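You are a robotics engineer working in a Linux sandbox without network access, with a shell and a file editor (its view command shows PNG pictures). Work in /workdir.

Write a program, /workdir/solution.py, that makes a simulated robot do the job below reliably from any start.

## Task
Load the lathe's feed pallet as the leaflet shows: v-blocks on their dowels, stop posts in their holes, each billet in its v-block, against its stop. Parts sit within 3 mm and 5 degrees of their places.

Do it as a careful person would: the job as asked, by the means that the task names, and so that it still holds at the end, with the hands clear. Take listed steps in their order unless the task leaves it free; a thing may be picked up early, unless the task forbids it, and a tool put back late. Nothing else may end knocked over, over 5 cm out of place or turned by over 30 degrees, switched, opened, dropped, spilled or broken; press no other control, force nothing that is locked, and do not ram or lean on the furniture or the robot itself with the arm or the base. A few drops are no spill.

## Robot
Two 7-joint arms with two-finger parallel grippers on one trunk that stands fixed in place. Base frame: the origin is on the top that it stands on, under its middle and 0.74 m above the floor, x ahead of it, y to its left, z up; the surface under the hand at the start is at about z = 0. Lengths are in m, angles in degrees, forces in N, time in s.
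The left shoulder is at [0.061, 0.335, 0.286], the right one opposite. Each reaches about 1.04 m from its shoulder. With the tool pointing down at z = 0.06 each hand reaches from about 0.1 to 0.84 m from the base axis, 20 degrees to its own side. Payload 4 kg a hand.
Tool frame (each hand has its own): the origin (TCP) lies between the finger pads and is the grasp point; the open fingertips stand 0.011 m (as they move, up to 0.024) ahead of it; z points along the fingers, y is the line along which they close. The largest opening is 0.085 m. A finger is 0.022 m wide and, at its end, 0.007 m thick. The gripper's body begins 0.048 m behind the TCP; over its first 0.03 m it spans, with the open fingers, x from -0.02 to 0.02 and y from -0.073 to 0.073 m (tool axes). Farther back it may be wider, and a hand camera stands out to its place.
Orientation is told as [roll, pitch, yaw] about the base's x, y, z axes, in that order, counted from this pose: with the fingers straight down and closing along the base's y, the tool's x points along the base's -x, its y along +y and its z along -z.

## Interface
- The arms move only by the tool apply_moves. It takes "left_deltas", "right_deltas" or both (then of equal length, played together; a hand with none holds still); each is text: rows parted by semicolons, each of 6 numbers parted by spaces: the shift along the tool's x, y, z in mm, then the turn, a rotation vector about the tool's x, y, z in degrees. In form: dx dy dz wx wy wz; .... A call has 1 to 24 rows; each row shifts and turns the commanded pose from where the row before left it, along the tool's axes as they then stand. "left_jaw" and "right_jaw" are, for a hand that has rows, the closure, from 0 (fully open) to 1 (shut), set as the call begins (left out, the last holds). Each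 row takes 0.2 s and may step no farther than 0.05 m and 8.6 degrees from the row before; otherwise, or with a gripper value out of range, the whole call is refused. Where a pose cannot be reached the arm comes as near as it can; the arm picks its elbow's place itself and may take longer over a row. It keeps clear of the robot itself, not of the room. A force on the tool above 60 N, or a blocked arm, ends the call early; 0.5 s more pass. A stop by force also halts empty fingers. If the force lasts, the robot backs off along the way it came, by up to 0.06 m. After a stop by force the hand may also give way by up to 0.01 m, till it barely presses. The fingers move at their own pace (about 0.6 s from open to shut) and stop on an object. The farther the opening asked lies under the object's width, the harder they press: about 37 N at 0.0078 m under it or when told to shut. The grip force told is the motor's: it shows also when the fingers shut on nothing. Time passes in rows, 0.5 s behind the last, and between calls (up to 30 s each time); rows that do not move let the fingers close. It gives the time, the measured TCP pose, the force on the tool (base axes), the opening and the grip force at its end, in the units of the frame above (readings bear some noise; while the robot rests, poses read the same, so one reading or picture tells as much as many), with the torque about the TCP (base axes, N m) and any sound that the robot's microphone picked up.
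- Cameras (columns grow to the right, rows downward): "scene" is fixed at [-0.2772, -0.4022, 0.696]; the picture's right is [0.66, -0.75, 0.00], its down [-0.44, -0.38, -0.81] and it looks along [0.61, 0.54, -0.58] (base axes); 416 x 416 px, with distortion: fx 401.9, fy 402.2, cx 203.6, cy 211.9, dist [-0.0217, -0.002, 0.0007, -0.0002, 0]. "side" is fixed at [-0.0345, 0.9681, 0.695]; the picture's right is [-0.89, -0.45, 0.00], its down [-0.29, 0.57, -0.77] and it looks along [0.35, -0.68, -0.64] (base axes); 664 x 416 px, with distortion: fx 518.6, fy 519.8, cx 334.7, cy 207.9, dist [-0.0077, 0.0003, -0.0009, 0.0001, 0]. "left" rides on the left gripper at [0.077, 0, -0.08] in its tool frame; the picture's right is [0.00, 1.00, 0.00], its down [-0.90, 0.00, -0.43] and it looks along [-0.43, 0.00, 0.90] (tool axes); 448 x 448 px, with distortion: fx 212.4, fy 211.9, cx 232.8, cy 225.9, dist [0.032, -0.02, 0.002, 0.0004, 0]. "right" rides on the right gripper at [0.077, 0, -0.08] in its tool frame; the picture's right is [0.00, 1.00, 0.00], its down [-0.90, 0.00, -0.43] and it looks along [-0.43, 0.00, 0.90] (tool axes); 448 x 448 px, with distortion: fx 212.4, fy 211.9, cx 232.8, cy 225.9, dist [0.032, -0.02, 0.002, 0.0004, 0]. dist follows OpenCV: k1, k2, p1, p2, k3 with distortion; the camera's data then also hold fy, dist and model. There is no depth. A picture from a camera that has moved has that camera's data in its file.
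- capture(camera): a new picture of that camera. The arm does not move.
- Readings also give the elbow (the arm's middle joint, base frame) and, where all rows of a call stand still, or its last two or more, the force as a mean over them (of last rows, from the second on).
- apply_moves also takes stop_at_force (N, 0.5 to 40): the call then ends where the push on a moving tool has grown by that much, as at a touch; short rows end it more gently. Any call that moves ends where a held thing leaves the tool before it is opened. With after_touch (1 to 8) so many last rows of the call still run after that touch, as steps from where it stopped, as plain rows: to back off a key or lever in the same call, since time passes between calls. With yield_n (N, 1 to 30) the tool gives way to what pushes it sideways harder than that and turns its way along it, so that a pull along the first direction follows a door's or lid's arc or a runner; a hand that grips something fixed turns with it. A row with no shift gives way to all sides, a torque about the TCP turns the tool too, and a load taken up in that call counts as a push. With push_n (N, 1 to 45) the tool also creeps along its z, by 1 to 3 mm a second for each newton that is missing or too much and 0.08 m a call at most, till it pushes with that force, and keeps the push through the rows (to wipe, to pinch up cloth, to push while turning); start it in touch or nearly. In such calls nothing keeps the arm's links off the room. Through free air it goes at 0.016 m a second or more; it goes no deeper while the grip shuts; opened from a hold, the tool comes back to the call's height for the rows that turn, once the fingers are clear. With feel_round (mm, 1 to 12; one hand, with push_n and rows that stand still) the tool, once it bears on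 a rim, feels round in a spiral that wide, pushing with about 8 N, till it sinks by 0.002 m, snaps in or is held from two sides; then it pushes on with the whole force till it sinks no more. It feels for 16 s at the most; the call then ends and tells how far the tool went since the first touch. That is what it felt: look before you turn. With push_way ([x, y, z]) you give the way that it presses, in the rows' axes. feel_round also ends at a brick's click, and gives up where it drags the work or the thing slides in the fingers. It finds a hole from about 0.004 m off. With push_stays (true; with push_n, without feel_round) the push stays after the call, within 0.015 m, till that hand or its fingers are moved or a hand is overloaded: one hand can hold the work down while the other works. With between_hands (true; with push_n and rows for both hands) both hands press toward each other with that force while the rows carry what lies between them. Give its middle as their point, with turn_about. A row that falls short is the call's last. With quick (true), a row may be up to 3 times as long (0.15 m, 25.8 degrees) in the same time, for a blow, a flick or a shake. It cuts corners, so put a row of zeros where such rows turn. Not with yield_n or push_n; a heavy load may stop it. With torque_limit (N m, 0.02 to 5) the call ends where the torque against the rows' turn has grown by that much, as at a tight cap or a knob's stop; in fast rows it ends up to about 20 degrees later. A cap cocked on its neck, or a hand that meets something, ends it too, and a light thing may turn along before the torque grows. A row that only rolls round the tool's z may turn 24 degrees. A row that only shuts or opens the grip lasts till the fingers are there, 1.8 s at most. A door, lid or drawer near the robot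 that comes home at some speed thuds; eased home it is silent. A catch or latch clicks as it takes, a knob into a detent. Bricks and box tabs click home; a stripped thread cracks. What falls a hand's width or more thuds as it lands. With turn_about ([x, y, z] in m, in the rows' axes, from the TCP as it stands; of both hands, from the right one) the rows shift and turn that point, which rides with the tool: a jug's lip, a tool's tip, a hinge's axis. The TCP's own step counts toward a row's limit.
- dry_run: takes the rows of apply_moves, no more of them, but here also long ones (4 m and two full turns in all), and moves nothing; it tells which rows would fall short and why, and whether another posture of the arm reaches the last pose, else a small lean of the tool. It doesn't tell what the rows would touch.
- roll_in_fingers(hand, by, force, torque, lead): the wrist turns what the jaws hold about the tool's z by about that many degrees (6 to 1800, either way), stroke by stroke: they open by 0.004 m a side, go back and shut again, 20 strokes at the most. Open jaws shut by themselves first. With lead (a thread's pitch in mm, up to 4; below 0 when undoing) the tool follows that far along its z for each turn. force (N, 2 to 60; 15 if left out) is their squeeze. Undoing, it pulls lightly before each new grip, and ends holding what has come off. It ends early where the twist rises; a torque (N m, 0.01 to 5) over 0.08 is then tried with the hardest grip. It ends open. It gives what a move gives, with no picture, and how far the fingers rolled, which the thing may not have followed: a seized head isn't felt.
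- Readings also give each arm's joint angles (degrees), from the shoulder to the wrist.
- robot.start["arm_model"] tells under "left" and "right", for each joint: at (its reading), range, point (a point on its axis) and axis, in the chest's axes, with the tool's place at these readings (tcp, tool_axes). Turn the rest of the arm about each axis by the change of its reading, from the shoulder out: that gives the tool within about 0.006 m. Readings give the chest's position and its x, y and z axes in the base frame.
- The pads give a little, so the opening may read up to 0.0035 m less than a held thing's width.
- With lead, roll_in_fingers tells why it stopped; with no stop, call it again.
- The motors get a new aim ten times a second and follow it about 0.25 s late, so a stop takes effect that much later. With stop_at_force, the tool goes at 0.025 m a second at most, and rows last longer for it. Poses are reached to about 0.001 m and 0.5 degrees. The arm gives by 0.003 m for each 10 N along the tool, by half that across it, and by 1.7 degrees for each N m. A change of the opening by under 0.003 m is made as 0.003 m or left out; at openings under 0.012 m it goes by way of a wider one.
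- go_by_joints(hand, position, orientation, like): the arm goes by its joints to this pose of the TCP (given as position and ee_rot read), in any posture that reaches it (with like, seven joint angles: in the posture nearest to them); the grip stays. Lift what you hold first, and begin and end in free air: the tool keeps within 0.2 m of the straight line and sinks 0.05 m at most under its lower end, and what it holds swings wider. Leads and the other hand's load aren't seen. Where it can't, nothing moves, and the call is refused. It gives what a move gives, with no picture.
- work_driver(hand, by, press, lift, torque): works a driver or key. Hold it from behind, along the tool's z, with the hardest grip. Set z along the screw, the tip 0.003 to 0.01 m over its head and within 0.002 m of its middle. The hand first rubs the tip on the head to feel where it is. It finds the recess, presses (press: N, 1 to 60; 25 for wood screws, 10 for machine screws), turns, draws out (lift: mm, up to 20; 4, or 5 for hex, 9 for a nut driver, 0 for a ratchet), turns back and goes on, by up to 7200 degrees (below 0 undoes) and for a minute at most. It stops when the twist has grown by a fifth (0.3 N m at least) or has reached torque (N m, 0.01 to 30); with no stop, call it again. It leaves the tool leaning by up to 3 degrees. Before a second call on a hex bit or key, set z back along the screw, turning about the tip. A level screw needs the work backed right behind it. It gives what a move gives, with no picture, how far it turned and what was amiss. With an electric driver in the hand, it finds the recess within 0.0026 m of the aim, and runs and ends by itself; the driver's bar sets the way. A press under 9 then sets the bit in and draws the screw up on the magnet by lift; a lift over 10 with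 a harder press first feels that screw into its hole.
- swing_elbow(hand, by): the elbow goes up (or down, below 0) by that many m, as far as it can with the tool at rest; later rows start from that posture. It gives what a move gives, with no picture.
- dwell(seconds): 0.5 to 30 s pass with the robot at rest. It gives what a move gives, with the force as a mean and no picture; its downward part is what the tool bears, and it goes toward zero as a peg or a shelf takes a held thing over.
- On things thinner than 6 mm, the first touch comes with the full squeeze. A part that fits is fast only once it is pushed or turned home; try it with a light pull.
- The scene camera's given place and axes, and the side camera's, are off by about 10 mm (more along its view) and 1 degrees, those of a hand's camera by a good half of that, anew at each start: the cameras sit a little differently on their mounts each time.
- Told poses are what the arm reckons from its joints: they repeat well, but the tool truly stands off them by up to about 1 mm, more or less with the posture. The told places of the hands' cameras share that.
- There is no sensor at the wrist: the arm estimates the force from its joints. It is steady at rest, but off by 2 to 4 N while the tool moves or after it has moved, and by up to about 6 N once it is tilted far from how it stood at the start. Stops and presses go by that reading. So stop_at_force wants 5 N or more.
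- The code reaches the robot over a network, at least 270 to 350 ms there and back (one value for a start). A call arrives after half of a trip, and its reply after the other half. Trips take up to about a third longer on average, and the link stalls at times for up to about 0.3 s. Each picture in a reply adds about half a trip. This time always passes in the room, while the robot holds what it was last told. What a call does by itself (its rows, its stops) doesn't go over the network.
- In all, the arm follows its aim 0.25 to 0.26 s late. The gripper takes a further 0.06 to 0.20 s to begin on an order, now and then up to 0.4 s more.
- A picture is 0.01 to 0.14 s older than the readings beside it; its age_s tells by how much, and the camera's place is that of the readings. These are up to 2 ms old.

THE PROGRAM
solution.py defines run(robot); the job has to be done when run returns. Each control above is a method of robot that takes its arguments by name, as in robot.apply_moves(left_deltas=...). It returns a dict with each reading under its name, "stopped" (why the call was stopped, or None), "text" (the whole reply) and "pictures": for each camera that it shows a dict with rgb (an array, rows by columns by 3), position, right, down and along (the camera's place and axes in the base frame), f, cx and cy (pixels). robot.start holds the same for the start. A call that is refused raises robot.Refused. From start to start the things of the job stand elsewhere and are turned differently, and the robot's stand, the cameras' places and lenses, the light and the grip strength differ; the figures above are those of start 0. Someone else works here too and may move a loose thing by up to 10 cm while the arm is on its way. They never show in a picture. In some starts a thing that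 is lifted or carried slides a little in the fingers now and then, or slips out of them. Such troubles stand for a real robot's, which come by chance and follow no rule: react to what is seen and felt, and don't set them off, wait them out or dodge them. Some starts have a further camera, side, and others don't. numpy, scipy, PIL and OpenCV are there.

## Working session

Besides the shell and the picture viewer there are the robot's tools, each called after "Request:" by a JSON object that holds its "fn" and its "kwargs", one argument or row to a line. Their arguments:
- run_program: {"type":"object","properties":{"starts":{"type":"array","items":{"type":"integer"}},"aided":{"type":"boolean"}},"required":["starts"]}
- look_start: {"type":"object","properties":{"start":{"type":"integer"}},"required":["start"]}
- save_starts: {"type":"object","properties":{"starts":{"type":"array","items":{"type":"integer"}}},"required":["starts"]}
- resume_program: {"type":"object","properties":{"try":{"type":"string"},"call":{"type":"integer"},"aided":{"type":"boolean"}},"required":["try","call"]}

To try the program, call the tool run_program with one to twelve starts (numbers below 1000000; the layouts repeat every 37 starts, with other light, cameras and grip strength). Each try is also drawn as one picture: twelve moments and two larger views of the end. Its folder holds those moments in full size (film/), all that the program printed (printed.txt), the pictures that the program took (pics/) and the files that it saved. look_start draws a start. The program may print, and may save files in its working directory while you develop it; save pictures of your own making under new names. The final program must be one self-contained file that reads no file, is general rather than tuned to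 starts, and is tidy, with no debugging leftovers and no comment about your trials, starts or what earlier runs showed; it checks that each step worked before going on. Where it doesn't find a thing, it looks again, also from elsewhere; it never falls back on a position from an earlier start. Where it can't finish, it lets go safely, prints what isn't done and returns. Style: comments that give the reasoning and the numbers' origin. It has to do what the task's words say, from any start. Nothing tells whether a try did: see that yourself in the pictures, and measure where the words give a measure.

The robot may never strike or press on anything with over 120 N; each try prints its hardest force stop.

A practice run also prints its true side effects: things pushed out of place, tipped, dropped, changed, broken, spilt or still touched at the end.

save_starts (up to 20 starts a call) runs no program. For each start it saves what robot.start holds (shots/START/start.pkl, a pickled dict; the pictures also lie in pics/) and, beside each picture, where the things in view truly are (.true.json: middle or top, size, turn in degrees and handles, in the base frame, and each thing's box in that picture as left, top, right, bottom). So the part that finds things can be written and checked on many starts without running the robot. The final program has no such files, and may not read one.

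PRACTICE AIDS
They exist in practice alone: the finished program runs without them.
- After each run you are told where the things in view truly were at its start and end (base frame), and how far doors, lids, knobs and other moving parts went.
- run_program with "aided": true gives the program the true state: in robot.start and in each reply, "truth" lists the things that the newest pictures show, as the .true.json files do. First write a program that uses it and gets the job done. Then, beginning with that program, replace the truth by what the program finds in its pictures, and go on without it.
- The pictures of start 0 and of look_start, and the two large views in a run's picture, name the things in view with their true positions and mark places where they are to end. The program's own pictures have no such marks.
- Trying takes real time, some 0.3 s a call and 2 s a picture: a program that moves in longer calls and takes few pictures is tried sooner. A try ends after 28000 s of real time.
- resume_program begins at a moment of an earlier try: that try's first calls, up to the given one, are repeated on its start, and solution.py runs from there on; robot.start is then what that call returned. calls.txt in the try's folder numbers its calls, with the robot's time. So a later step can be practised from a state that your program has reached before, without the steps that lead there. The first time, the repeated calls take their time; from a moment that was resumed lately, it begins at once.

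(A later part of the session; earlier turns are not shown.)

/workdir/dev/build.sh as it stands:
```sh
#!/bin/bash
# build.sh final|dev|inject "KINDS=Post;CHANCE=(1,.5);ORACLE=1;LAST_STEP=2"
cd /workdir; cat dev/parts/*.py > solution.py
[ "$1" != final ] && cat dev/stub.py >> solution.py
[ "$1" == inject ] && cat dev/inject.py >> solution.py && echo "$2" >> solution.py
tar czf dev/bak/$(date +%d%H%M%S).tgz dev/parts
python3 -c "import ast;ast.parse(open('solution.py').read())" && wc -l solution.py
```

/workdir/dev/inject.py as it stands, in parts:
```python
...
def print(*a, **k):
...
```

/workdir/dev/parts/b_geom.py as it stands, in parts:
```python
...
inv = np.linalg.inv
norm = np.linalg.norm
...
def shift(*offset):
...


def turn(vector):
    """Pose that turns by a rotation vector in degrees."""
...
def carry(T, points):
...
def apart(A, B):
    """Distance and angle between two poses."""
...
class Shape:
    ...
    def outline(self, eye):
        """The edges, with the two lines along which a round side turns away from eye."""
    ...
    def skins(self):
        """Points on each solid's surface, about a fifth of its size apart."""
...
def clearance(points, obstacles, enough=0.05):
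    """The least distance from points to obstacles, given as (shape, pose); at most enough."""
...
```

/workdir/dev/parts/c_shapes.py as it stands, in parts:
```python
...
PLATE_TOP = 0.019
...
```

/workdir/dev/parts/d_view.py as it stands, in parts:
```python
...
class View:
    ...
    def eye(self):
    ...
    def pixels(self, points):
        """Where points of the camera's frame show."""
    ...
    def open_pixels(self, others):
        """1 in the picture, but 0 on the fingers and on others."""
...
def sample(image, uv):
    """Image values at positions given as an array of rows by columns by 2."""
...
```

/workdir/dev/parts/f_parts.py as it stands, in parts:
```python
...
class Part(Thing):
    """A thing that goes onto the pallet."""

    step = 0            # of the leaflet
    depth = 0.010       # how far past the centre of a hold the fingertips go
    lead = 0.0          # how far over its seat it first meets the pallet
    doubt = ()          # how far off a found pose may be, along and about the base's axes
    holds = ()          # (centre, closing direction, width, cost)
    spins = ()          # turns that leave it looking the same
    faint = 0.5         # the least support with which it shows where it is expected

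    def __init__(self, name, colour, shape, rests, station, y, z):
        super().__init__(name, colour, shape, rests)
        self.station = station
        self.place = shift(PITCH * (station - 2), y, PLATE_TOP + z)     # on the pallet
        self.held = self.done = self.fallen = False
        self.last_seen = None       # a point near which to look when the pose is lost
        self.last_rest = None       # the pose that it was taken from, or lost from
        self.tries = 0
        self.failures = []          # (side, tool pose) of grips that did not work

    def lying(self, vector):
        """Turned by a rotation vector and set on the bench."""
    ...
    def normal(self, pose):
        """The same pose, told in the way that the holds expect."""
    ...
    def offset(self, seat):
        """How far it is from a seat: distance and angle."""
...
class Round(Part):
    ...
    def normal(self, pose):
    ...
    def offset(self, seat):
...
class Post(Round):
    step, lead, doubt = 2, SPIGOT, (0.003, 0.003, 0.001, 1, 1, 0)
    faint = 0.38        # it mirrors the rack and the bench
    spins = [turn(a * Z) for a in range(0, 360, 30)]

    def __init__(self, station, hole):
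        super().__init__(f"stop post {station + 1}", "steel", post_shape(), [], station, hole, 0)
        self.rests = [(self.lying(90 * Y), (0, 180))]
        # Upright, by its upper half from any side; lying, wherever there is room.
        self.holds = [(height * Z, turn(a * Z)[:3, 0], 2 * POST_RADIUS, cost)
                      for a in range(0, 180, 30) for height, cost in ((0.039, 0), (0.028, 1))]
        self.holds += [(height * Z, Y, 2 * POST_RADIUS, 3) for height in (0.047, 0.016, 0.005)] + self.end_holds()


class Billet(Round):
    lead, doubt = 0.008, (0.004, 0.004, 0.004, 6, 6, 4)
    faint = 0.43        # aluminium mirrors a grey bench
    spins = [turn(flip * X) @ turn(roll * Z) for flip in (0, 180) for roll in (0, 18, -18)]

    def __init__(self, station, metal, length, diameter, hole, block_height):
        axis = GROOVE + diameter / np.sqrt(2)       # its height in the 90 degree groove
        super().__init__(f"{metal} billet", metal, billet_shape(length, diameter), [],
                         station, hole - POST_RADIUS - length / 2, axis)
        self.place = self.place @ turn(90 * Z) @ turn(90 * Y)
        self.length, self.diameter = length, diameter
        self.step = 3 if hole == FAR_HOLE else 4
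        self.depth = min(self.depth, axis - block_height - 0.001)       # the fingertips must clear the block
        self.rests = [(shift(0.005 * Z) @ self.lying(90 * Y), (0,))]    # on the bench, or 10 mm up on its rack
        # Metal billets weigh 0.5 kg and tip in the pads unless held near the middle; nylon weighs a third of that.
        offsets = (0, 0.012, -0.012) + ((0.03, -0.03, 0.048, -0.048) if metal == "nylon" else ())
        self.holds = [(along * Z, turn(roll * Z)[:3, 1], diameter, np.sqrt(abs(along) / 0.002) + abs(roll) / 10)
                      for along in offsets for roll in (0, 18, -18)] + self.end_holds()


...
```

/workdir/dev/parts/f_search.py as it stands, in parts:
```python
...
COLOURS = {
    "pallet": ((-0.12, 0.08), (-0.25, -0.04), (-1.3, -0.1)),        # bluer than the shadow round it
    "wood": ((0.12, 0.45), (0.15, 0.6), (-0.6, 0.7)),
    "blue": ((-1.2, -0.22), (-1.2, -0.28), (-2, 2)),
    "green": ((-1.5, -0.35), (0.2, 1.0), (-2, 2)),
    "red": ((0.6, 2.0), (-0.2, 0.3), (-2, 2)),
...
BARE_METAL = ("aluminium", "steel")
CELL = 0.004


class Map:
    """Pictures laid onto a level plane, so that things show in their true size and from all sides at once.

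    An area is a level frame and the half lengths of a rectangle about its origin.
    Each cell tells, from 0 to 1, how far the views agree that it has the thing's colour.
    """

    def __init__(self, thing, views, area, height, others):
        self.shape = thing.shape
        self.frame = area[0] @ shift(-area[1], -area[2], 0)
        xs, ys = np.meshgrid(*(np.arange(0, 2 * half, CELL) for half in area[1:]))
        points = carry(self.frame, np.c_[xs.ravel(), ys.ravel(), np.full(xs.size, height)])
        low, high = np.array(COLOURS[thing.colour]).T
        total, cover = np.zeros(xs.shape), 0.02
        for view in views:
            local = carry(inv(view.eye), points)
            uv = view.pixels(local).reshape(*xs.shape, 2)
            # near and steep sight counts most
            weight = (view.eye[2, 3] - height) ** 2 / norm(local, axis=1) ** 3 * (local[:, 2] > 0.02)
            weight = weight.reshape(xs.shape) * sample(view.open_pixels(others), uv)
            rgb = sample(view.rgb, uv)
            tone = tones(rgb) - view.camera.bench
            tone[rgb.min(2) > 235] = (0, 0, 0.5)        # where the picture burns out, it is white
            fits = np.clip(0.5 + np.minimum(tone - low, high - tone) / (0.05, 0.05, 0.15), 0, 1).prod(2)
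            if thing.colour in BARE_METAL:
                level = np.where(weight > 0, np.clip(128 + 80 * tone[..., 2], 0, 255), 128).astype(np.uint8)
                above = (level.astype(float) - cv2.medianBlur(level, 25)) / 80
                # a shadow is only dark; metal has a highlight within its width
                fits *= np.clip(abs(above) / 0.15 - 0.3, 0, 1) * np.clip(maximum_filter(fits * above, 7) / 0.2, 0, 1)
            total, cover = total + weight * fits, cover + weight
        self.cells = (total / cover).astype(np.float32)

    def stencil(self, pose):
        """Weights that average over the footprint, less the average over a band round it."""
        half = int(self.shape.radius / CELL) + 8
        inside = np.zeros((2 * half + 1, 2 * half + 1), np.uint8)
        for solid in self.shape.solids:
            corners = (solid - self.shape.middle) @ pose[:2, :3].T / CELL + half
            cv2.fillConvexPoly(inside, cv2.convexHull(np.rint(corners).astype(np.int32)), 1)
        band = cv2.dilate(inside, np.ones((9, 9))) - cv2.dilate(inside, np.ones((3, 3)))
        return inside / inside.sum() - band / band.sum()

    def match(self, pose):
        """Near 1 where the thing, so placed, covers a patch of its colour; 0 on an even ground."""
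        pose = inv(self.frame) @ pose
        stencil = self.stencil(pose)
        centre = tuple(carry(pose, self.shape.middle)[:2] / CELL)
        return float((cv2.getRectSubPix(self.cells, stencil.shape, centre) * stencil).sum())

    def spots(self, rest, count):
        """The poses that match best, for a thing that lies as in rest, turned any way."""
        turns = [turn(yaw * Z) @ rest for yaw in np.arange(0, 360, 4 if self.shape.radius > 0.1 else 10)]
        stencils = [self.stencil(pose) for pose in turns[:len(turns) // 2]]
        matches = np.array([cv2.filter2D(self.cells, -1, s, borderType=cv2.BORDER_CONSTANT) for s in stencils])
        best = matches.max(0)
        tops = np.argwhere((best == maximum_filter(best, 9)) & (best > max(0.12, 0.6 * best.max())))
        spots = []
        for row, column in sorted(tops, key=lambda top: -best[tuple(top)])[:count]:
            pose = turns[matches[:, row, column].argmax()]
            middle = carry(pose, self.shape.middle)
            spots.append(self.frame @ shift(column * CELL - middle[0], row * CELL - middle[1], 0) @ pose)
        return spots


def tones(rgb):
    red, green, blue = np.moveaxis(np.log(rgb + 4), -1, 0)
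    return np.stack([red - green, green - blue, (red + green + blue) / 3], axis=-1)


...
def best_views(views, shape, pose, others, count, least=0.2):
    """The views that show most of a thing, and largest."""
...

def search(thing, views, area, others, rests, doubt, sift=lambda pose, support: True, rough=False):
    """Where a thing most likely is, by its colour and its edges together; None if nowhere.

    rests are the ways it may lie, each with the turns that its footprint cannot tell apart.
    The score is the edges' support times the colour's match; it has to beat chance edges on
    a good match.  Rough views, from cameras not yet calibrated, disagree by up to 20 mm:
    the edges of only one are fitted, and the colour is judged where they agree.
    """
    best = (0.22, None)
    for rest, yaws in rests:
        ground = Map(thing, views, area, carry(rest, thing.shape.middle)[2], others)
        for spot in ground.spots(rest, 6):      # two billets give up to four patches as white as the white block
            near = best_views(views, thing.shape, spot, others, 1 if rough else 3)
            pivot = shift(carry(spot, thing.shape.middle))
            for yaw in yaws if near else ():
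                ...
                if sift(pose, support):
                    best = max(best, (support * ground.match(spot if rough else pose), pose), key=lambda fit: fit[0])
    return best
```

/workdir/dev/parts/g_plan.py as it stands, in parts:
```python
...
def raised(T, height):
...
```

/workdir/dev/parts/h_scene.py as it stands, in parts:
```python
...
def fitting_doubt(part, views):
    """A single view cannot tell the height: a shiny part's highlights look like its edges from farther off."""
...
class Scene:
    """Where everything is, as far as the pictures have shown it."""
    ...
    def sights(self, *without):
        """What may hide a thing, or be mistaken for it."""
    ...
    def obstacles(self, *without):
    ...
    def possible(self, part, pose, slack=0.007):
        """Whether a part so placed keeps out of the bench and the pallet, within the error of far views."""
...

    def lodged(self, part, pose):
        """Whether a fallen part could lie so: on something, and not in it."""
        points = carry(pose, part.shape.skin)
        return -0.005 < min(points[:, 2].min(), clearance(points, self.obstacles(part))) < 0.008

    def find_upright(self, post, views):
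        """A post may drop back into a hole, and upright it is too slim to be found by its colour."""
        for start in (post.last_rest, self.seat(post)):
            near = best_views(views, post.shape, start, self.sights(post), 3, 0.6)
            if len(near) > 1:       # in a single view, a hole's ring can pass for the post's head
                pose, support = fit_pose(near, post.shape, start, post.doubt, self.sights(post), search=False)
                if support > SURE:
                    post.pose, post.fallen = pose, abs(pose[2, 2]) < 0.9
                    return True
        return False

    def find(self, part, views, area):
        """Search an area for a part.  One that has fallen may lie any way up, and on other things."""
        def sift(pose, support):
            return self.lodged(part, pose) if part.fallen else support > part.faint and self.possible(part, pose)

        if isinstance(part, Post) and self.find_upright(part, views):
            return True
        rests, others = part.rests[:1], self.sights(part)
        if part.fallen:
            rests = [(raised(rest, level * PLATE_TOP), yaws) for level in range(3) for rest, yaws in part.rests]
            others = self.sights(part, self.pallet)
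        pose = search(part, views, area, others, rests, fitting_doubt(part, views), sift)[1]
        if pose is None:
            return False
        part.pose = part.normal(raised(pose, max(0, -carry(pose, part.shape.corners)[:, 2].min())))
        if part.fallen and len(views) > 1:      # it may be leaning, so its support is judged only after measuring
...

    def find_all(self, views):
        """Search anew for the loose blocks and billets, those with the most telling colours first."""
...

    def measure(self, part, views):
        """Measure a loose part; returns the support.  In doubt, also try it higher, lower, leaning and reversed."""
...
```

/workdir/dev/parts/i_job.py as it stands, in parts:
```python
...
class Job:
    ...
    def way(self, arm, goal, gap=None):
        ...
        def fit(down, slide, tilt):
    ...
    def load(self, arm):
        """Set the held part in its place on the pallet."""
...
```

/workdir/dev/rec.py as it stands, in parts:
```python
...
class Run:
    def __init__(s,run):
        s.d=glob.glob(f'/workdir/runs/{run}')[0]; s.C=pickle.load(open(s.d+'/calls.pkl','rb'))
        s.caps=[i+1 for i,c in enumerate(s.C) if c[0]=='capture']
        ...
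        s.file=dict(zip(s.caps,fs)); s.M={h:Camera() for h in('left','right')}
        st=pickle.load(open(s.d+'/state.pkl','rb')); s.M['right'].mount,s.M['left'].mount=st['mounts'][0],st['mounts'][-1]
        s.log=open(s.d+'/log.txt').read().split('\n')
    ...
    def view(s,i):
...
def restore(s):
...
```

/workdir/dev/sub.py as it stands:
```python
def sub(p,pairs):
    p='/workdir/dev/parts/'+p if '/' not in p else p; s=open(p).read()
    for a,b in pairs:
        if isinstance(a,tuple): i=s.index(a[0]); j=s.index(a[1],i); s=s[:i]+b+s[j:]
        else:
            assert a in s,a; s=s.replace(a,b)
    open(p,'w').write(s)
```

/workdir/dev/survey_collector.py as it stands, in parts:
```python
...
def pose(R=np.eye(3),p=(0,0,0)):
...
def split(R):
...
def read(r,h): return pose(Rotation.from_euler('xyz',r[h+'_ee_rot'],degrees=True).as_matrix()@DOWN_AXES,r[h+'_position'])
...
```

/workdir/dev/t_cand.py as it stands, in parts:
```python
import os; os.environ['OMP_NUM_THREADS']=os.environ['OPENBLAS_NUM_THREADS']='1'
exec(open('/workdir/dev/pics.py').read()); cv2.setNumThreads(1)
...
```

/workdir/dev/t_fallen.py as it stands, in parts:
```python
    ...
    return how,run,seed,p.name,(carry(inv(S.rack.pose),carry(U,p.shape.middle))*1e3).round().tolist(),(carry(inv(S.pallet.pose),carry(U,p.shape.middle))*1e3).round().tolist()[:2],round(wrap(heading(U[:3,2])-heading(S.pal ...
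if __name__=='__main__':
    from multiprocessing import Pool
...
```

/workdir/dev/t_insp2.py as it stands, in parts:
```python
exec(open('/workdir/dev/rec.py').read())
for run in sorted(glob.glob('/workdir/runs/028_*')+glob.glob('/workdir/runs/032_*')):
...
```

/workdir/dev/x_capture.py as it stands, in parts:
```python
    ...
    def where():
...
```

```bash
cd /workdir
cat > dev/t_hunt.py <<'E'
# scores Scene.find on the labelled hunts: python t_hunt.py 'glob' [indices]
import os; os.environ['OMP_NUM_THREADS']=os.environ['OPENBLAS_NUM_THREADS']='1'
exec(open('/workdir/dev/rec.py').read()); cv2.setNumThreads(1)
from functools import lru_cache
@lru_cache(None)
def getrun(r): return Run(r)
def hunts(pat='034_*'):
    H=[]
    for d in sorted(glob.glob('/workdir/runs/'+pat)):
        H+=[(d.split('/')[-1],h) for h in pickle.load(open(d+'/state.pkl','rb'))['hunts'] if h['seen'] is not None and h['pose'] is not None]
    return H
def setup(r,h):
    R=getrun(r); S,p=restore(h); V=[R.view(i) for i in R.caps if h['first']<i<=h['last']][:3]
    p.pose,p.fallen,p.last_seen,p.last_rest,p.held=None,True,h['seen'],h['rest'],False
    return S,p,V
def one(a):
    k,(r,h)=a; S,p,V=setup(r,h); t0=time.time(); ok=S.find(p,V,(shift(h['seen']*(1,1,0)),.22,.22)); T=h['pose']
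    err=p.offset(T) if ok else None
    res='MISS' if not ok else 'ok' if err[0]<.004 and err[1]<10 else 'FLIP' if err[0]<.015 and err[1]>160 else 'WRONG'
    return res,k,r[-3:],p.name,h['truth']['centre'],h['truth']['tilt'],'true sup %.2f'%h['sup'],'dist %.0f'%(1e3*norm((h['truth']['centre']-h['seen'])[:2])),'' if not ok else 'found %s up %.2f err %.1f %.0f'%((carry(p.pose,p.shape.middle)*1e3).round(),p.pose[2,2],err[0]*1e3,err[1]),round(time.time()-t0),err
if __name__=='__main__':
    from multiprocessing import Pool; import collections
    H=list(enumerate(hunts(sys.argv[1]))); H=[H[int(i)] for i in sys.argv[2:]] or H; C=collections.Counter(); ts=[]; E=[]
    with Pool(2) as P:
        for x in P.imap(one,H,2):
            C[x[0]]+=1; ts.append(x[-2]); E+=[x[-1]] if x[0]=='ok' else []
            if x[0]!='ok' or len(sys.argv)>2: print(*x[:-1],flush=True)
    print(dict(C),'time',np.percentile(ts,(50,100)),'err',np.percentile(np.array(E)*(1e3,1),(50,95),axis=0).T.tolist())
E
timeout 575 python3 dev/t_hunt.py '034_*'
```

```text
WRONG 2 375 stop post 1 [0.443, -0.056, 0.008] 90 true sup 0.66 dist 3 found [441. -58.   3.] up 0.00 err 5.5 1 0
WRONG 3 375 stop post 1 [0.443, -0.056, 0.008] 90 true sup 0.68 dist 3 found [441. -58.   3.] up -0.00 err 5.3 1 0
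MISS 5 375 stop post 3 [0.596, 0.051, 0.052] 0 true sup 0.65 dist 46  8
WRONG 6 375 stop post 4 [0.594, -0.193, 0.008] 90 true sup 0.60 dist 77 found [ 591. -198.    7.] up 0.02 err 4.7 6 8
WRONG 10 375 stop post 1 [0.41, -0.067, 0.008] 90 true sup 0.62 dist 4 found [408. -70.   4.] up 0.00 err 5.0 1 0
WRONG 12 375 stop post 1 [0.286, 0.007, 0.014] 101 true sup 0.58 dist 3 found [284.   5.  10.] up -0.21 err 4.6 10 0
WRONG 13 375 stop post 1 [0.286, 0.007, 0.014] 101 true sup 0.60 dist 4 found [288.   5.  12.] up -0.10 err 3.5 12 0
MISS 22 382 stop post 5 [0.497, 0.187, 0.02] 113 true sup 0.56 dist 33  7
WRONG 24 389 stop post 1 [0.463, 0.113, 0.026] 90 true sup 0.71 dist 2 found [280. 326.  41.] up 0.54 err 281.0 106 3
MISS 29 389 stop post 4 [0.464, 0.238, 0.026] 90 true sup 0.68 dist 5  6
MISS 36 396 stop post 2 [0.318, 0.145, 0.052] 0 true sup 0.76 dist 13  7
WRONG 39 396 stop post 4 [0.389, 0.095, 0.008] 90 true sup 0.64 dist 58 found [308.  24.  39.] up 1.00 err 112.0 89 0
WRONG 50 403 stop post 5 [0.453, 0.163, 0.051] 0 true sup 0.71 dist 19 found [311.  18.  27.] up 0.11 err 204.2 84 6
MISS 52 410 stop post 1 [0.464, 0.122, 0.044] 20 true sup 0.73 dist 10  4
WRONG 55 410 stop post 3 [0.254, 0.013, 0.008] 90 true sup 0.60 dist 53 found [254.  19.   8.] up -0.04 err 6.8 2 10
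MISS 66 417 stop post 4 [0.37, 0.075, 0.033] 0 true sup 0.67 dist 35  7
FLIP 67 417 stop post 4 [0.391, 0.034, 0.008] 90 true sup 0.67 dist 112 found [393.  22.  16.] up -0.08 err 14.7 175 7
MISS 73 424 stop post 3 [0.369, 0.199, 0.033] 0 true sup 0.65 dist 25  6
WRONG 75 424 stop post 4 [0.49, 0.198, 0.008] 90 true sup 0.67 dist 78 found [485. 199.  14.] up -0.05 err 7.3 2 3
MISS 76 424 stop post 5 [0.433, 0.177, 0.033] 0 true sup 0.63 dist 33  5
{'ok': 57, 'WRONG': 11, 'MISS': 8, 'FLIP': 1} time [ 5. 14.] err [[0.585526237168372, 3.478949879879064], [0.9000883231605739, 4.286707343231361]]
```

```bash
cd /workdir; cat > dev/x2.py <<'E'
exec(open('/workdir/dev/t_hunt.py').read().split("def one(a)")[0])
def edge_field(image, floor):
    slope = (cv2.Sobel(image, -1, 1, 0) + 1j * cv2.Sobel(image, -1, 0, 1)).reshape(*image.shape[:2], -1) / 8
    return (slope ** 2).sum(2) / ((abs(slope) ** 2).sum(2) + floor ** 2)
def outline_spots(shape, rest, views, area, others, count, FL=.03, BL=.7, NEG=1.0, CF=6, MIN=0):
    radius, low, high = shape.barrel
    cell = radius / CF; height = carry(rest, np.array([low * Z, high * Z]))[:, 2].max()
    frame = area[0] @ shift(-area[1], -area[2], 0)
    xs, ys = np.meshgrid(*(np.arange(0, 2 * half, cell) for half in area[1:]))
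    points = carry(frame, np.c_[xs.ravel(), ys.ravel(), np.full(xs.size, height)])
    others = [(s, T) for s, T in others if carry(T, s.corners)[:, 2].max() > height]
    total, cover = 0, 0.02
    for view in views:
        local = carry(inv(view.eye), points); uv = view.pixels(local).reshape(*xs.shape, 2)
        weight = (view.eye[2, 3] - height) ** 2 / norm(local, axis=1) ** 3 * (local[:, 2] > 0.02)
        weight = weight.reshape(xs.shape) * sample(view.open_pixels(others), uv)
        total, cover = total + weight * edge_field(np.log(sample(view.rgb, uv) + 20), FL), cover + weight
    cells = total / (cover+MIN); half = int(shape.radius / cell) + 8
    turns = [turn(yaw * Z) @ rest for yaw in (np.arange(0, 180, 7.5) if abs(rest[2, 2]) < .5 else (0,))]
    M = []
    for pose in turns:
        inside = np.zeros((2 * half + 1,) * 2, np.uint8)
        for solid in shape.solids:
            corners = (solid - shape.middle) @ pose[:2, :3].T / cell + half
            cv2.fillConvexPoly(inside, cv2.convexHull(np.rint(16*corners).astype(np.int32)), 255, cv2.LINE_AA, 4)
        st = edge_field(cv2.GaussianBlur(inside.astype(np.float32) / 255, (0, 0), BL), 0.1); st /= abs(st).sum()
        M.append(sum(cv2.filter2D(f(cells).astype(np.float32), -1, f(st).astype(np.float32), borderType=cv2.BORDER_CONSTANT) for f in (np.real, np.imag)))
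    M = np.array(M); best = M.max(0)
    tops = np.argwhere((best == maximum_filter(best, 4*CF+1)) & (best > .05)); spots = []
    for row, column in sorted(tops, key=lambda top: -best[tuple(top)])[:count]:
        pose = turns[M[:, row, column].argmax()]; middle = carry(pose, shape.middle)
        spots.append((best[row, column], frame @ shift(column * cell - middle[0], row * cell - middle[1], 0) @ pose))
    return spots
def one(a):
    k,(r,h)=a; S,p,V=setup(r,h); T=h['pose']; c=carry(T,p.shape.middle); area=(shift(h['seen']*(1,1,0)),.22,.22); up=abs(T[2,2])>.7
    out=[]
    rests=[shift(0,0,z) for z in (.015,.030)] if up else [raised(p.lying(90*Y),l*PLATE_TOP) for l in range(3)]
    rest=min(rests,key=lambda R:abs(carry(R,p.shape.middle)[2]-c[2]))
    for kw in KW:
        sp=outline_spots(p.shape,rest,V,area,S.sights(p),40,**kw)
        d=[norm((carry(s,p.shape.middle)-c)[:2]) for m,s in sp]
        i=next((i for i,x in enumerate(d) if x<.014),99); out.append((i,round(sp[i][0],2) if i<99 else 0,round(d[i]*1e3) if i<99 else 0))
    col=99
    if not up:
        oth=[(s,U) for s,U in S.sights(p) if carry(U,s.corners)[:,2].max()>carry(rest,p.shape.middle)[2] and s is not S.pallet.shape]
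        sp=Map(p,V,area,carry(rest,p.shape.middle)[2],oth).spots(rest,20); col=next((i for i,s in enumerate(sp) if norm((carry(s,p.shape.middle)-c)[:2])<.014),99)
    return k,up,out,col
KW=[{},dict(FL=.06),dict(FL=.015),dict(MIN=2),dict(CF=8)]
if __name__=='__main__':
    from multiprocessing import Pool
    with Pool(2) as P: A=P.map(one,list(enumerate(hunts('034_*'))),4)
    for up in (True,False):
        print('upright' if up else 'lying')
        for j,kw in enumerate(KW): print(kw,sorted(a[2][j][0] for a in A if a[1]==up)[-16:],'match',np.percentile([a[2][j][1] for a in A if a[1]==up],(0,10,50)),'off',np.percentile([a[2][j][2] for a in A if a[1]==up],(50,90)))
    print('colour',sorted(a[3] for a in A if not a[1])[-16:]); print([(a[0],a[2][0][0],a[3]) for a in A if a[2][0][0]>3 or not a[1] and a[3]>3])
E
timeout 575 python3 dev/x2.py
```

```text
multiprocessing.pool.RemoteTraceback: 
"""
Traceback (most recent call last):
  File "/workdir/dev/x2.py", line 40, in one
    sp=outline_spots(p.shape,rest,V,area,S.sights(p),40,**kw)
  File "/workdir/dev/x2.py", line 6, in outline_spots
    radius, low, high = shape.barrel
    ^^^^^^^^^^^^^^^^^
TypeError: cannot unpack non-iterable NoneType object
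"""

The above exception was the direct cause of the following exception:

Traceback (most recent call last):
  File "/workdir/dev/x2.py", line 51, in <module>
    with Pool(2) as P: A=P.map(one,list(enumerate(hunts('034_*'))),4)
                         ~~~~~^^^^^^^^^^^^^^^^^^^^^^^^^^^^^^^^^^^^^^^
TypeError: cannot unpack non-iterable NoneType object
```

```bash
cd /workdir; sed -i "s/list(enumerate(hunts('034_\*')))/[x for x in enumerate(hunts('034_*')) if 'post' in x[1][1]['truth']['name']]/" dev/x2.py; timeout 575 python3 dev/x2.py
```

```text
upright
{} [0, 0, 0, 0, 0, 0, 0, 0, 0, 0, 0, 1, 1, 1, 1, 3] match [0.34 0.43 0.53] off [1. 1.]
{'FL': 0.06} [0, 0, 0, 0, 0, 0, 0, 0, 0, 0, 0, 0, 1, 1, 1, 4] match [0.3  0.39 0.5 ] off [1. 1.]
{'FL': 0.015} [0, 0, 0, 0, 0, 0, 0, 0, 0, 1, 1, 1, 1, 1, 1, 2] match [0.38 0.45 0.54] off [1. 1.]
{'MIN': 2} [0, 0, 0, 0, 0, 0, 0, 0, 0, 0, 0, 0, 0, 0, 0, 2] match [0.3  0.37 0.46] off [1. 1.]
{'CF': 8} [0, 0, 0, 0, 0, 0, 0, 0, 0, 0, 0, 0, 1, 1, 1, 6] match [0.32 0.45 0.6 ] off [1. 1.]
lying
{} [0, 1, 1, 1, 1, 1, 2, 2, 2, 3, 3, 4, 4, 5, 5, 6] match [0.42 0.53 0.58] off [4. 7.]
{'FL': 0.06} [0, 0, 0, 1, 1, 1, 1, 1, 1, 1, 1, 1, 2, 2, 3, 4] match [0.35 0.45 0.5 ] off [3.5 6. ]
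{'FL': 0.015} [0, 0, 1, 1, 1, 2, 2, 3, 3, 3, 4, 5, 6, 6, 6, 6] match [0.46 0.54 0.63] off [4. 8.]
{'MIN': 2} [0, 0, 0, 0, 0, 0, 0, 0, 1, 3, 3, 3, 3, 3, 4, 4] match [0.29 0.42 0.47] off [4. 7.]
{'CF': 8} [0, 0, 1, 1, 2, 2, 2, 2, 2, 2, 3, 3, 3, 4, 4, 6] match [0.39 0.5  0.56] off [4. 6.]
colour [0, 1, 1, 1, 1, 1, 1, 1, 1, 1, 2, 3, 3, 99, 99, 99]
[(11, 4, 1), (12, 5, 99), (13, 5, 99), (31, 0, 99), (41, 4, 0), (53, 6, 0)]
```

```bash
cd /workdir; cat > dev/x.py <<'E'
exec(open('/workdir/dev/sub.py').read())
sub('f_search.py',[
(('CELL = 0.004\n','def tones(rgb)'),'''

class Map:
    """Pictures laid onto a level plane, so that things show in their true size and from all sides at once.

    The plane cuts a thing that lies as in rest.  An area is a level frame and the half
    lengths of a rectangle about its origin.  Each cell is the mean of what the views show there.
    """

    cell = 0.004
    blank = 0.02        # the weight of an empty view in that mean; a steep one from 0.25 weighs 4

    def __init__(self, thing, rest, views, area, others):
        self.thing, self.shape, self.rest = thing, thing.shape, rest
        self.frame = area[0] @ shift(-area[1], -area[2], 0)
        xs, ys = np.meshgrid(*(np.arange(0, 2 * half, self.cell) for half in area[1:]))
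        height = self.height()
        points = carry(self.frame, np.c_[xs.ravel(), ys.ravel(), np.full(xs.size, height)])
        total, cover = 0, self.blank
        for view in views:
            local = carry(inv(view.eye), points)
            uv = view.pixels(local).reshape(*xs.shape, 2)
            # near and steep sight counts most
            weight = (view.eye[2, 3] - height) ** 2 / norm(local, axis=1) ** 3 * (local[:, 2] > 0.02)
            weight = weight.reshape(xs.shape) * sample(view.open_pixels(others), uv)
            total, cover = total + weight * self.read(sample(view.rgb, uv), weight > 0, view.camera), cover + weight
        self.layers = (total / cover).astype(np.float32)

    def height(self):
        return carry(self.rest, self.shape.middle)[2]

    def footprint(self, pose):
        half = int(self.shape.radius / self.cell) + 8
        inside = np.zeros((2 * half + 1, 2 * half + 1), np.uint8)
        for solid in self.shape.solids:
            corners = (solid - self.shape.middle) @ pose[:2, :3].T / self.cell + half
            cv2.fillConvexPoly(inside, cv2.convexHull(np.rint(corners).astype(np.int32)), 1)
        return inside

    def match(self, pose):
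        """Near 1 where the map shows the thing so placed; 0 on an even ground."""
        pose = inv(self.frame) @ pose
        centre = tuple(carry(pose, self.shape.middle)[:2] / self.cell)
        return sum(float((cv2.getRectSubPix(layer, weights.shape, centre) * weights).sum())
                   for layer, weights in zip(self.layers, self.stencil(pose)))

    def spots(self, count):
        """The poses that match best, turned any way."""
        turns = [turn(yaw * Z) @ self.rest for yaw in np.arange(0, 180, 4 if self.shape.radius > 0.1 else 10)]
        matches = np.array([sum(cv2.filter2D(layer, -1, weights, borderType=cv2.BORDER_CONSTANT)
                                for layer, weights in zip(self.layers, self.stencil(pose))) for pose in turns])
        best = matches.max(0)
        tops = np.argwhere((best == maximum_filter(best, round(0.036 / self.cell)))
                           & (best > max(0.12, 0.6 * best.max())))
        spots = []
        for row, column in sorted(tops, key=lambda top: -best[tuple(top)])[:count]:
            pose = turns[matches[:, row, column].argmax()]
            x, y, _ = carry(pose, self.shape.middle)
            spots.append(self.frame @ shift(column * self.cell - x, row * self.cell - y, 0) @ pose)
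        return spots


class ColourMap(Map):
    """Tells, from 0 to 1, how far the views agree that a cell has the thing's colour."""

    least = 0.22        # the score of chance edges on a good match

    def read(self, rgb, seen, camera):
        low, high = np.array(COLOURS[self.thing.colour]).T
        tone = tones(rgb) - camera.bench
        tone[rgb.min(2) > 235] = (0, 0, 0.5)        # where the picture burns out, it is white
        fits = np.clip(0.5 + np.minimum(tone - low, high - tone) / (0.05, 0.05, 0.15), 0, 1).prod(2)
        if self.thing.colour in BARE_METAL:
            level = np.where(seen, np.clip(128 + 80 * tone[..., 2], 0, 255), 128).astype(np.uint8)
            above = (level.astype(float) - cv2.medianBlur(level, 25)) / 80
            # a shadow is only dark; metal has a highlight within its width
            fits *= np.clip(abs(above) / 0.15 - 0.3, 0, 1) * np.clip(maximum_filter(fits * above, 7) / 0.2, 0, 1)
        return fits[None]

    def stencil(self, pose):
        """Weights that average over the footprint, less the average over a band round it."""
        inside = self.footprint(pose)
        band = cv2.dilate(inside, np.ones((9, 9))) - cv2.dilate(inside, np.ones((3, 3)))
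        return [inside / inside.sum() - band / band.sum()]


class OutlineMap(Map):
    """Tells where edges run, and which way.  It finds round metal things that take on the look of the ground."""

    blank = 2           # any clutter has edges, so a single view counts for less
    least = 0.15

    @property
    def cell(self):
        return self.shape.barrel[0] / 6

    def height(self):
        """The outline is sharpest at the axis of a lying thing, and at the head of a standing one."""
        return carry(self.rest, np.outer(self.shape.barrel[1:], Z))[:, 2].max()

    @staticmethod
    def edges(image):
        """Edges as vectors up to 1 long, at twice their angle: so it is all one which side is brighter."""
        slope = np.atleast_3d(cv2.Sobel(image, -1, 1, 0) + 1j * cv2.Sobel(image, -1, 0, 1)) / 8
        field = (slope ** 2).sum(2) / ((abs(slope) ** 2).sum(2) + 0.05 ** 2)    # 0.05 is well over the grain
        return np.array([field.real, field.imag])

    def read(self, rgb, seen, camera):
        return self.edges(np.log(rgb + 20))

    def stencil(self, pose):
        field = self.edges(cv2.GaussianBlur(self.footprint(pose) / np.float32(2), (0, 0), 0.7))
        return field / norm(field, axis=0).sum()


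'''),
(('def search(thing','    return best\n'),'''def search(thing, views, area, others, rests, doubt, sift=lambda pose, support: True, rough=False, by=ColourMap):
    """Where a thing most likely is, by a kind of map and by its edges together: (score, pose or None).

    rests are the ways it may lie, each with the turns that its footprint cannot tell apart.
    The score is the edges' support times the map's match.  Rough views, from cameras not yet calibrated,
    disagree by up to 20 mm: the edges of only one are fitted, and the map is read where they agree.
    """
    best = (by.least, None)
    for rest, yaws in rests:
        level = carry(rest, thing.shape.middle)[2]
        taller = [(shape, T) for shape, T in others if carry(T, shape.corners)[:, 2].max() > level]
        ground = by(thing, rest, views, area, taller)
        for spot in ground.spots(6):        # two billets give up to four patches as white as the white block
            near = best_views(views, thing.shape, spot, others, 1 if rough else 3)
            pivot = shift(carry(spot, thing.shape.middle))
            for yaw in yaws if near else ():
                pose, support = fit_pose(near, thing.shape, pivot @ turn(yaw * Z) @ inv(pivot) @ spot, doubt, others)
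                if sift(pose, support):
                    best = max(best, (support * ground.match(spot if rough else pose), pose), key=lambda fit: fit[0])
''')])
sub('h_scene.py',[
(('    def lodged(self','    def find_all('),'''    def lodged(self, part, pose):
        """Whether a fallen part could lie so: on something, and not in it but for a post's spigot."""
        def room(points):
            points = carry(pose, points)
            return min(points[:, 2].min(), clearance(points, self.obstacles(part)))

        bulk = part.shape.skins[0] if isinstance(part, Post) and pose[2, 2] > 0.9 else part.shape.skin
        return room(bulk) > -0.005 and room(part.shape.skin) < 0.008

    def find(self, part, views, area):
        """Search an area for a part.  One that has fallen may lie any way up, and on other things."""
        def sift(pose, support):
            return self.lodged(part, pose) if part.fallen else support > part.faint and self.possible(part, pose)

        rests, others = part.rests[:1], self.sights(part)
        if part.fallen:
            rests = [(raised(rest, level * PLATE_TOP), yaws) for level in range(3) for rest, yaws in part.rests]
            others = self.sights(part, self.pallet)
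        for kind in part.maps:
            pose = search(part, views, area, others, rests + part.stands, fitting_doubt(part, views), sift, by=kind)[1]
            if pose is None:
                continue
            part.pose = part.normal(raised(pose, max(0, -carry(pose, part.shape.corners)[:, 2].min())))
            # A fallen part may be leaning, so its support is judged only after measuring.
            if (not part.fallen or len(views) < 2
                    or self.measure(part, best_views(views, part.shape, pose, others, 3, 0)) > part.faint):
                return True
            part.pose = None
        return False

''')])
sub('f_parts.py',[
('''    faint = 0.5         # the least support with which it shows where it is expected
''','''    faint = 0.5         # the least support with which it shows where it is expected
    maps = [ColourMap]  # how it is looked for, in turn
    stands = []         # rests at fixed heights, in which it may also be found
'''),
('''    faint = 0.38        # it mirrors the rack and the bench
''','''    faint = 0.38        # it mirrors the rack and the bench
    maps = [OutlineMap]
    # Dropped, it often lands upright: in a hole or on the bench (12 to 19 mm up), or on the rack or the pallet.
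    stands = [(shift(height * Z), (0,)) for height in (0.016, 0.030)]
'''),
('''    faint = 0.43        # aluminium mirrors a grey bench
''','''    faint = 0.43        # aluminium mirrors a grey bench
    maps = [ColourMap, OutlineMap]
''')])
E
python3 dev/x.py; git mv 2>/dev/null; mv dev/parts/f_search.py dev/parts/f1_search.py; mv dev/parts/f_parts.py dev/parts/f2_parts.py; ls dev/parts; cat dev/parts/*.py | grep -n "^class \|^def raised" | tr '\n' ' '
cat > dev/t_hunt2.py <<'E'
# all candidates of the search on the labelled hunts: best true and best false (support, match)
exec(open('/workdir/dev/t_hunt.py').read().split("def one(a)")[0])
_fp=fit_pose; L=[]; _m=Map.match
def fit_pose(*a,**k):
    r=_fp(*a,**k); L.append([r[0],r[1],None,len(a[0])]); return r
def match(s,pose): m=_m(s,pose); L[-1][2]=m; return m
Map.match=match
def one(a):
    k,(r,h)=a; S,p,V=setup(r,h); L.clear(); t0=time.time(); ok=S.find(p,V,(shift(h['seen']*(1,1,0)),.22,.22)); T=h['pose']; found=p.pose
    err=p.offset(T) if ok else None
    res='MISS' if not ok else 'ok' if err[0]<.004 and err[1]<10 else 'FLIP' if err[0]<.015 and err[1]>160 else 'WRONG'
    C=[]
    for U,s,m,n in L:
        if m is not None: p.pose=U; C.append((p.offset(T)[0]<.02,abs(U[2,2])>.7,s,m,n,carry(U,p.shape.middle)))
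    return res,k,p.name,h['truth']['centre'],h['truth']['tilt'],'' if not ok else 'found %s up %.2f err %.1f %.0f'%((carry(found,p.shape.middle)*1e3).round(),found[2,2],err[0]*1e3,err[1]),time.time()-t0,C
if __name__=='__main__':
    from multiprocessing import Pool; import collections
    H=list(enumerate(hunts(sys.argv[1]))); H=[H[int(i)] for i in sys.argv[2:]] or H
    with Pool(2) as P: A=P.map(one,H,2)
    pickle.dump(A,open('/workdir/dev/cache/hunt2.out','wb'))
    print(collections.Counter(a[0] for a in A),'time',np.percentile([a[-2] for a in A],(50,100)))
    for a in A:
        if a[0]!='ok': print(*a[:-2])
    for name,f in (('sup',lambda c:c[2]),('match',lambda c:c[3]),('product',lambda c:c[2]*c[3])):
        for up in (0,1):
            t=[max(f(c) for c in a[-1] if c[0] and c[1]==up) for a in A if 'post' in a[2] and (a[4]<45)==up and any(c[0] and c[1]==up for c in a[-1])]
            w=[max([f(c) for c in a[-1] if not c[0] and c[1]==up],default=0) for a in A if 'post' in a[2]]
            print(name,'upright' if up else 'lying','true',np.sort(t)[:6],np.median(t).round(2),'false',np.median(w).round(2),np.sort(w)[-6:])
E
timeout 575 python3 dev/t_hunt2.py '034_*'
```

```text
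a_head.py
b_geom.py
c_shapes.py
d_view.py
e_arm.py
f1_search.py
f2_parts.py
g_plan.py
h_scene.py
i_job.py
90:class Shape: 322:class Camera: 330:class View: 554:class Trouble(Exception): 652:class Arm: 771:class Map: 831:class ColourMap(Map): 855:class OutlineMap(Map): 927:class Thing: 936:class Part(Thing): 973:class Block(Part): 987:class Round(Part): 1004:class Post(Round): 1021:class Billet(Round): 1074:def raised(T, height): 1263:class Scene: 1530:class Job: Counter({'ok': 65, 'WRONG': 10, 'MISS': 2}) time [12.35 15.64]
WRONG 6 stop post 4 [0.594, -0.193, 0.008] 90 found [ 591. -198.    7.] up 0.01 err 4.9 6
WRONG 12 stop post 1 [0.286, 0.007, 0.014] 101 found [241. 119.  10.] up -0.07 err 120.2 18
WRONG 13 stop post 1 [0.286, 0.007, 0.014] 101 found [238.  85.  10.] up -0.12 err 91.0 17
MISS 31 stop post 5 [0.585, 0.505, 0.008] 90 
MISS 32 stop post 5 [0.209, 0.351, 0.016] 106 
WRONG 34 stop post 4 [0.562, -0.26, 0.008] 90 found [ 530. -113.   12.] up -0.13 err 149.6 90
WRONG 52 stop post 1 [0.464, 0.122, 0.044] 20 found [ 529. -110.    9.] up -0.19 err 242.7 81
WRONG 53 stop post 1 [0.34, -0.001, 0.008] 90 found [ 265. -109.   13.] up -0.03 err 131.9 75
WRONG 55 stop post 3 [0.254, 0.013, 0.008] 90 found [254.  15.  15.] up 0.03 err 8.2 4
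WRONG 56 stop post 3 [0.26, 0.014, 0.008] 90 found [ 229. -108.    9.] up -0.12 err 127.9 85
WRONG 67 stop post 4 [0.391, 0.034, 0.008] 90 found [ 215. -212.   10.] up -0.03 err 302.0 179
WRONG 75 stop post 4 [0.49, 0.198, 0.008] 90 found [485. 199.  14.] up -0.04 err 7.2 2
sup lying true [0.54 0.55 0.56 0.57 0.58 0.58] 0.66 false 0.51 [0.64 0.65 0.65 0.65 0.66 0.68]
sup upright true [0.63 0.63 0.65 0.65 0.67 0.67] 0.73 false 0.55 [0.68 0.72 0.73 0.73 0.74 0.77]
match lying true [0.19 0.24 0.27 0.32 0.33 0.33] 0.4 false 0.31 [0.42 0.43 0.44 0.47 0.49 0.52]
match upright true [0.2  0.29 0.31 0.31 0.37 0.39] 0.41 false 0.17 [0.21 0.21 0.21 0.23 0.23 0.36]
product lying true [0.09 0.15 0.18 0.19 0.2  0.2 ] 0.26 false 0.14 [0.25 0.25 0.26 0.28 0.31 0.31]
product upright true [0.15 0.18 0.2  0.21 0.26 0.28] 0.3 false 0.07 [0.11 0.11 0.11 0.12 0.13 0.14]
```

```bash
cd /workdir; cat > dev/x.py <<'E'
exec(open('/workdir/dev/sub.py').read())
sub('f1_search.py',[
('''        low, high = np.array(COLOURS[self.thing.colour]).T
        tone = tones(rgb) - camera.bench
        tone[rgb.min(2) > 235] = (0, 0, 0.5)        # where the picture burns out, it is white
        fits = np.clip(0.5 + np.minimum(tone - low, high - tone) / (0.05, 0.05, 0.15), 0, 1).prod(2)
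''','''        fits, brightness = self.colour_fit(rgb, camera)
'''),
('128 + 80 * tone[..., 2]','128 + 80 * brightness'),
('''    def footprint(self, pose):
''','''    def colour_fit(self, rgb, camera):
        """From 0 to 1, how far each cell has the thing's colour; and its brightness over the bench's."""
        low, high = np.array(COLOURS[self.thing.colour]).T
        tone = tones(rgb) - camera.bench
        tone[rgb.min(2) > 235] = (0, 0, 0.5)        # where the picture burns out, it is white
        return np.clip(0.5 + np.minimum(tone - low, high - tone) / (0.05, 0.05, 0.15), 0, 1).prod(2), tone[..., 2]

    def footprint(self, pose):
'''),
('''        return self.edges(np.log(rgb + 20))
''','''        return np.r_[self.edges(np.log(rgb + 20)), [1 - self.colour_fit(rgb, camera)[0]]]
'''),
('''        field = self.edges(cv2.GaussianBlur(self.footprint(pose) / np.float32(2), (0, 0), 0.7))
        return field / norm(field, axis=0).sum()
''','''        """Weights that average along the footprint's outline.  A wrong colour within it counts against it."""
        inside = self.footprint(pose)
        field = self.edges(cv2.GaussianBlur(inside / np.float32(2), (0, 0), 0.7))
        return [*field / norm(field, axis=0).sum(), -0.3 * inside / inside.sum()]
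''')])
E
python3 dev/x.py; sed -i "s/^    for name,f in/    print('false:',[(a[1],c[1],round(c[2],2),round(c[3],2),(c[5]*1e3).round().tolist()) for a in A for c in sorted([c for c in a[-1] if not c[0]],key=lambda c:-c[2]*c[3])[:1] if c[2]*c[3]>.13 and 'post' in a[2]][:14])\n    for name,f in/" dev/t_hunt2.py; timeout 578 python3 dev/t_hunt2.py '034_*' | sed 's/np.float64//g; s/np.False_/0/g; s/np.True_/1/g'
```

```text
Counter({'ok': 70, 'WRONG': 4, 'MISS': 3}) time [11.98 16.7 ]
WRONG 6 stop post 4 [0.594, -0.193, 0.008] 90 found [ 591. -198.    7.] up 0.01 err 4.9 6
MISS 31 stop post 5 [0.585, 0.505, 0.008] 90 
MISS 32 stop post 5 [0.209, 0.351, 0.016] 106 
MISS 52 stop post 1 [0.464, 0.122, 0.044] 20 
WRONG 55 stop post 3 [0.254, 0.013, 0.008] 90 found [254.  15.  15.] up 0.03 err 8.2 4
WRONG 67 stop post 4 [0.391, 0.034, 0.008] 90 found [397.  34.  10.] up -0.07 err 6.6 4
WRONG 75 stop post 4 [0.49, 0.198, 0.008] 90 found [485. 199.  14.] up -0.05 err 7.3 2
false: [(4, 0, (0.59), 0.29, [446.0, -57.0, 19.0]), (6, 0, (0.58), 0.24, [509.0, -19.0, 49.0]), (14, 0, (0.4), 0.35, [475.0, -92.0, 37.0]), (16, 0, (0.68), 0.26, [470.0, -82.0, 45.0]), (17, 0, (0.52), 0.26, [468.0, -84.0, 49.0]), (24, 0, (0.49), 0.33, [490.0, 18.0, 40.0]), (25, 0, (0.5), 0.32, [492.0, 19.0, 46.0]), (27, 0, (0.48), 0.33, [499.0, 18.0, 50.0]), (28, 0, (0.6), 0.32, [489.0, 23.0, 45.0]), (30, 0, (0.49), 0.3, [479.0, 18.0, 41.0]), (40, 0, (0.57), 0.31, [277.0, -34.0, 48.0]), (55, 0, (0.6), 0.22, [230.0, -109.0, 8.0]), (56, 0, (0.63), 0.25, [229.0, -108.0, 9.0]), (61, 0, (0.47), 0.3, [504.0, -203.0, 44.0])]
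sup lying true [0.54 0.56 0.56 0.57 0.58 0.59] 0.66 false 0.45 [0.61 0.61 0.64 0.65 0.65 0.68]
sup upright true [0.63 0.63 0.65 0.65 0.67 0.67] 0.73 false 0.53 [0.66 0.68 0.72 0.73 0.73 0.74]
match lying true [0.19 0.24 0.24 0.25 0.31 0.31] 0.39 false 0.26 [0.32 0.32 0.33 0.33 0.34 0.35]
match upright true [0.14 0.26 0.29 0.31 0.31 0.34] 0.39 false 0.14 [0.18 0.18 0.18 0.19 0.21 0.21]
product lying true [0.09 0.15 0.16 0.17 0.17 0.19] 0.26 false 0.09 [0.16 0.17 0.18 0.18 0.19 0.19]
product upright true [0.1  0.17 0.19 0.2  0.24 0.25] 0.28 false 0.06 [0.09 0.09 0.1  0.1  0.11 0.11]
```

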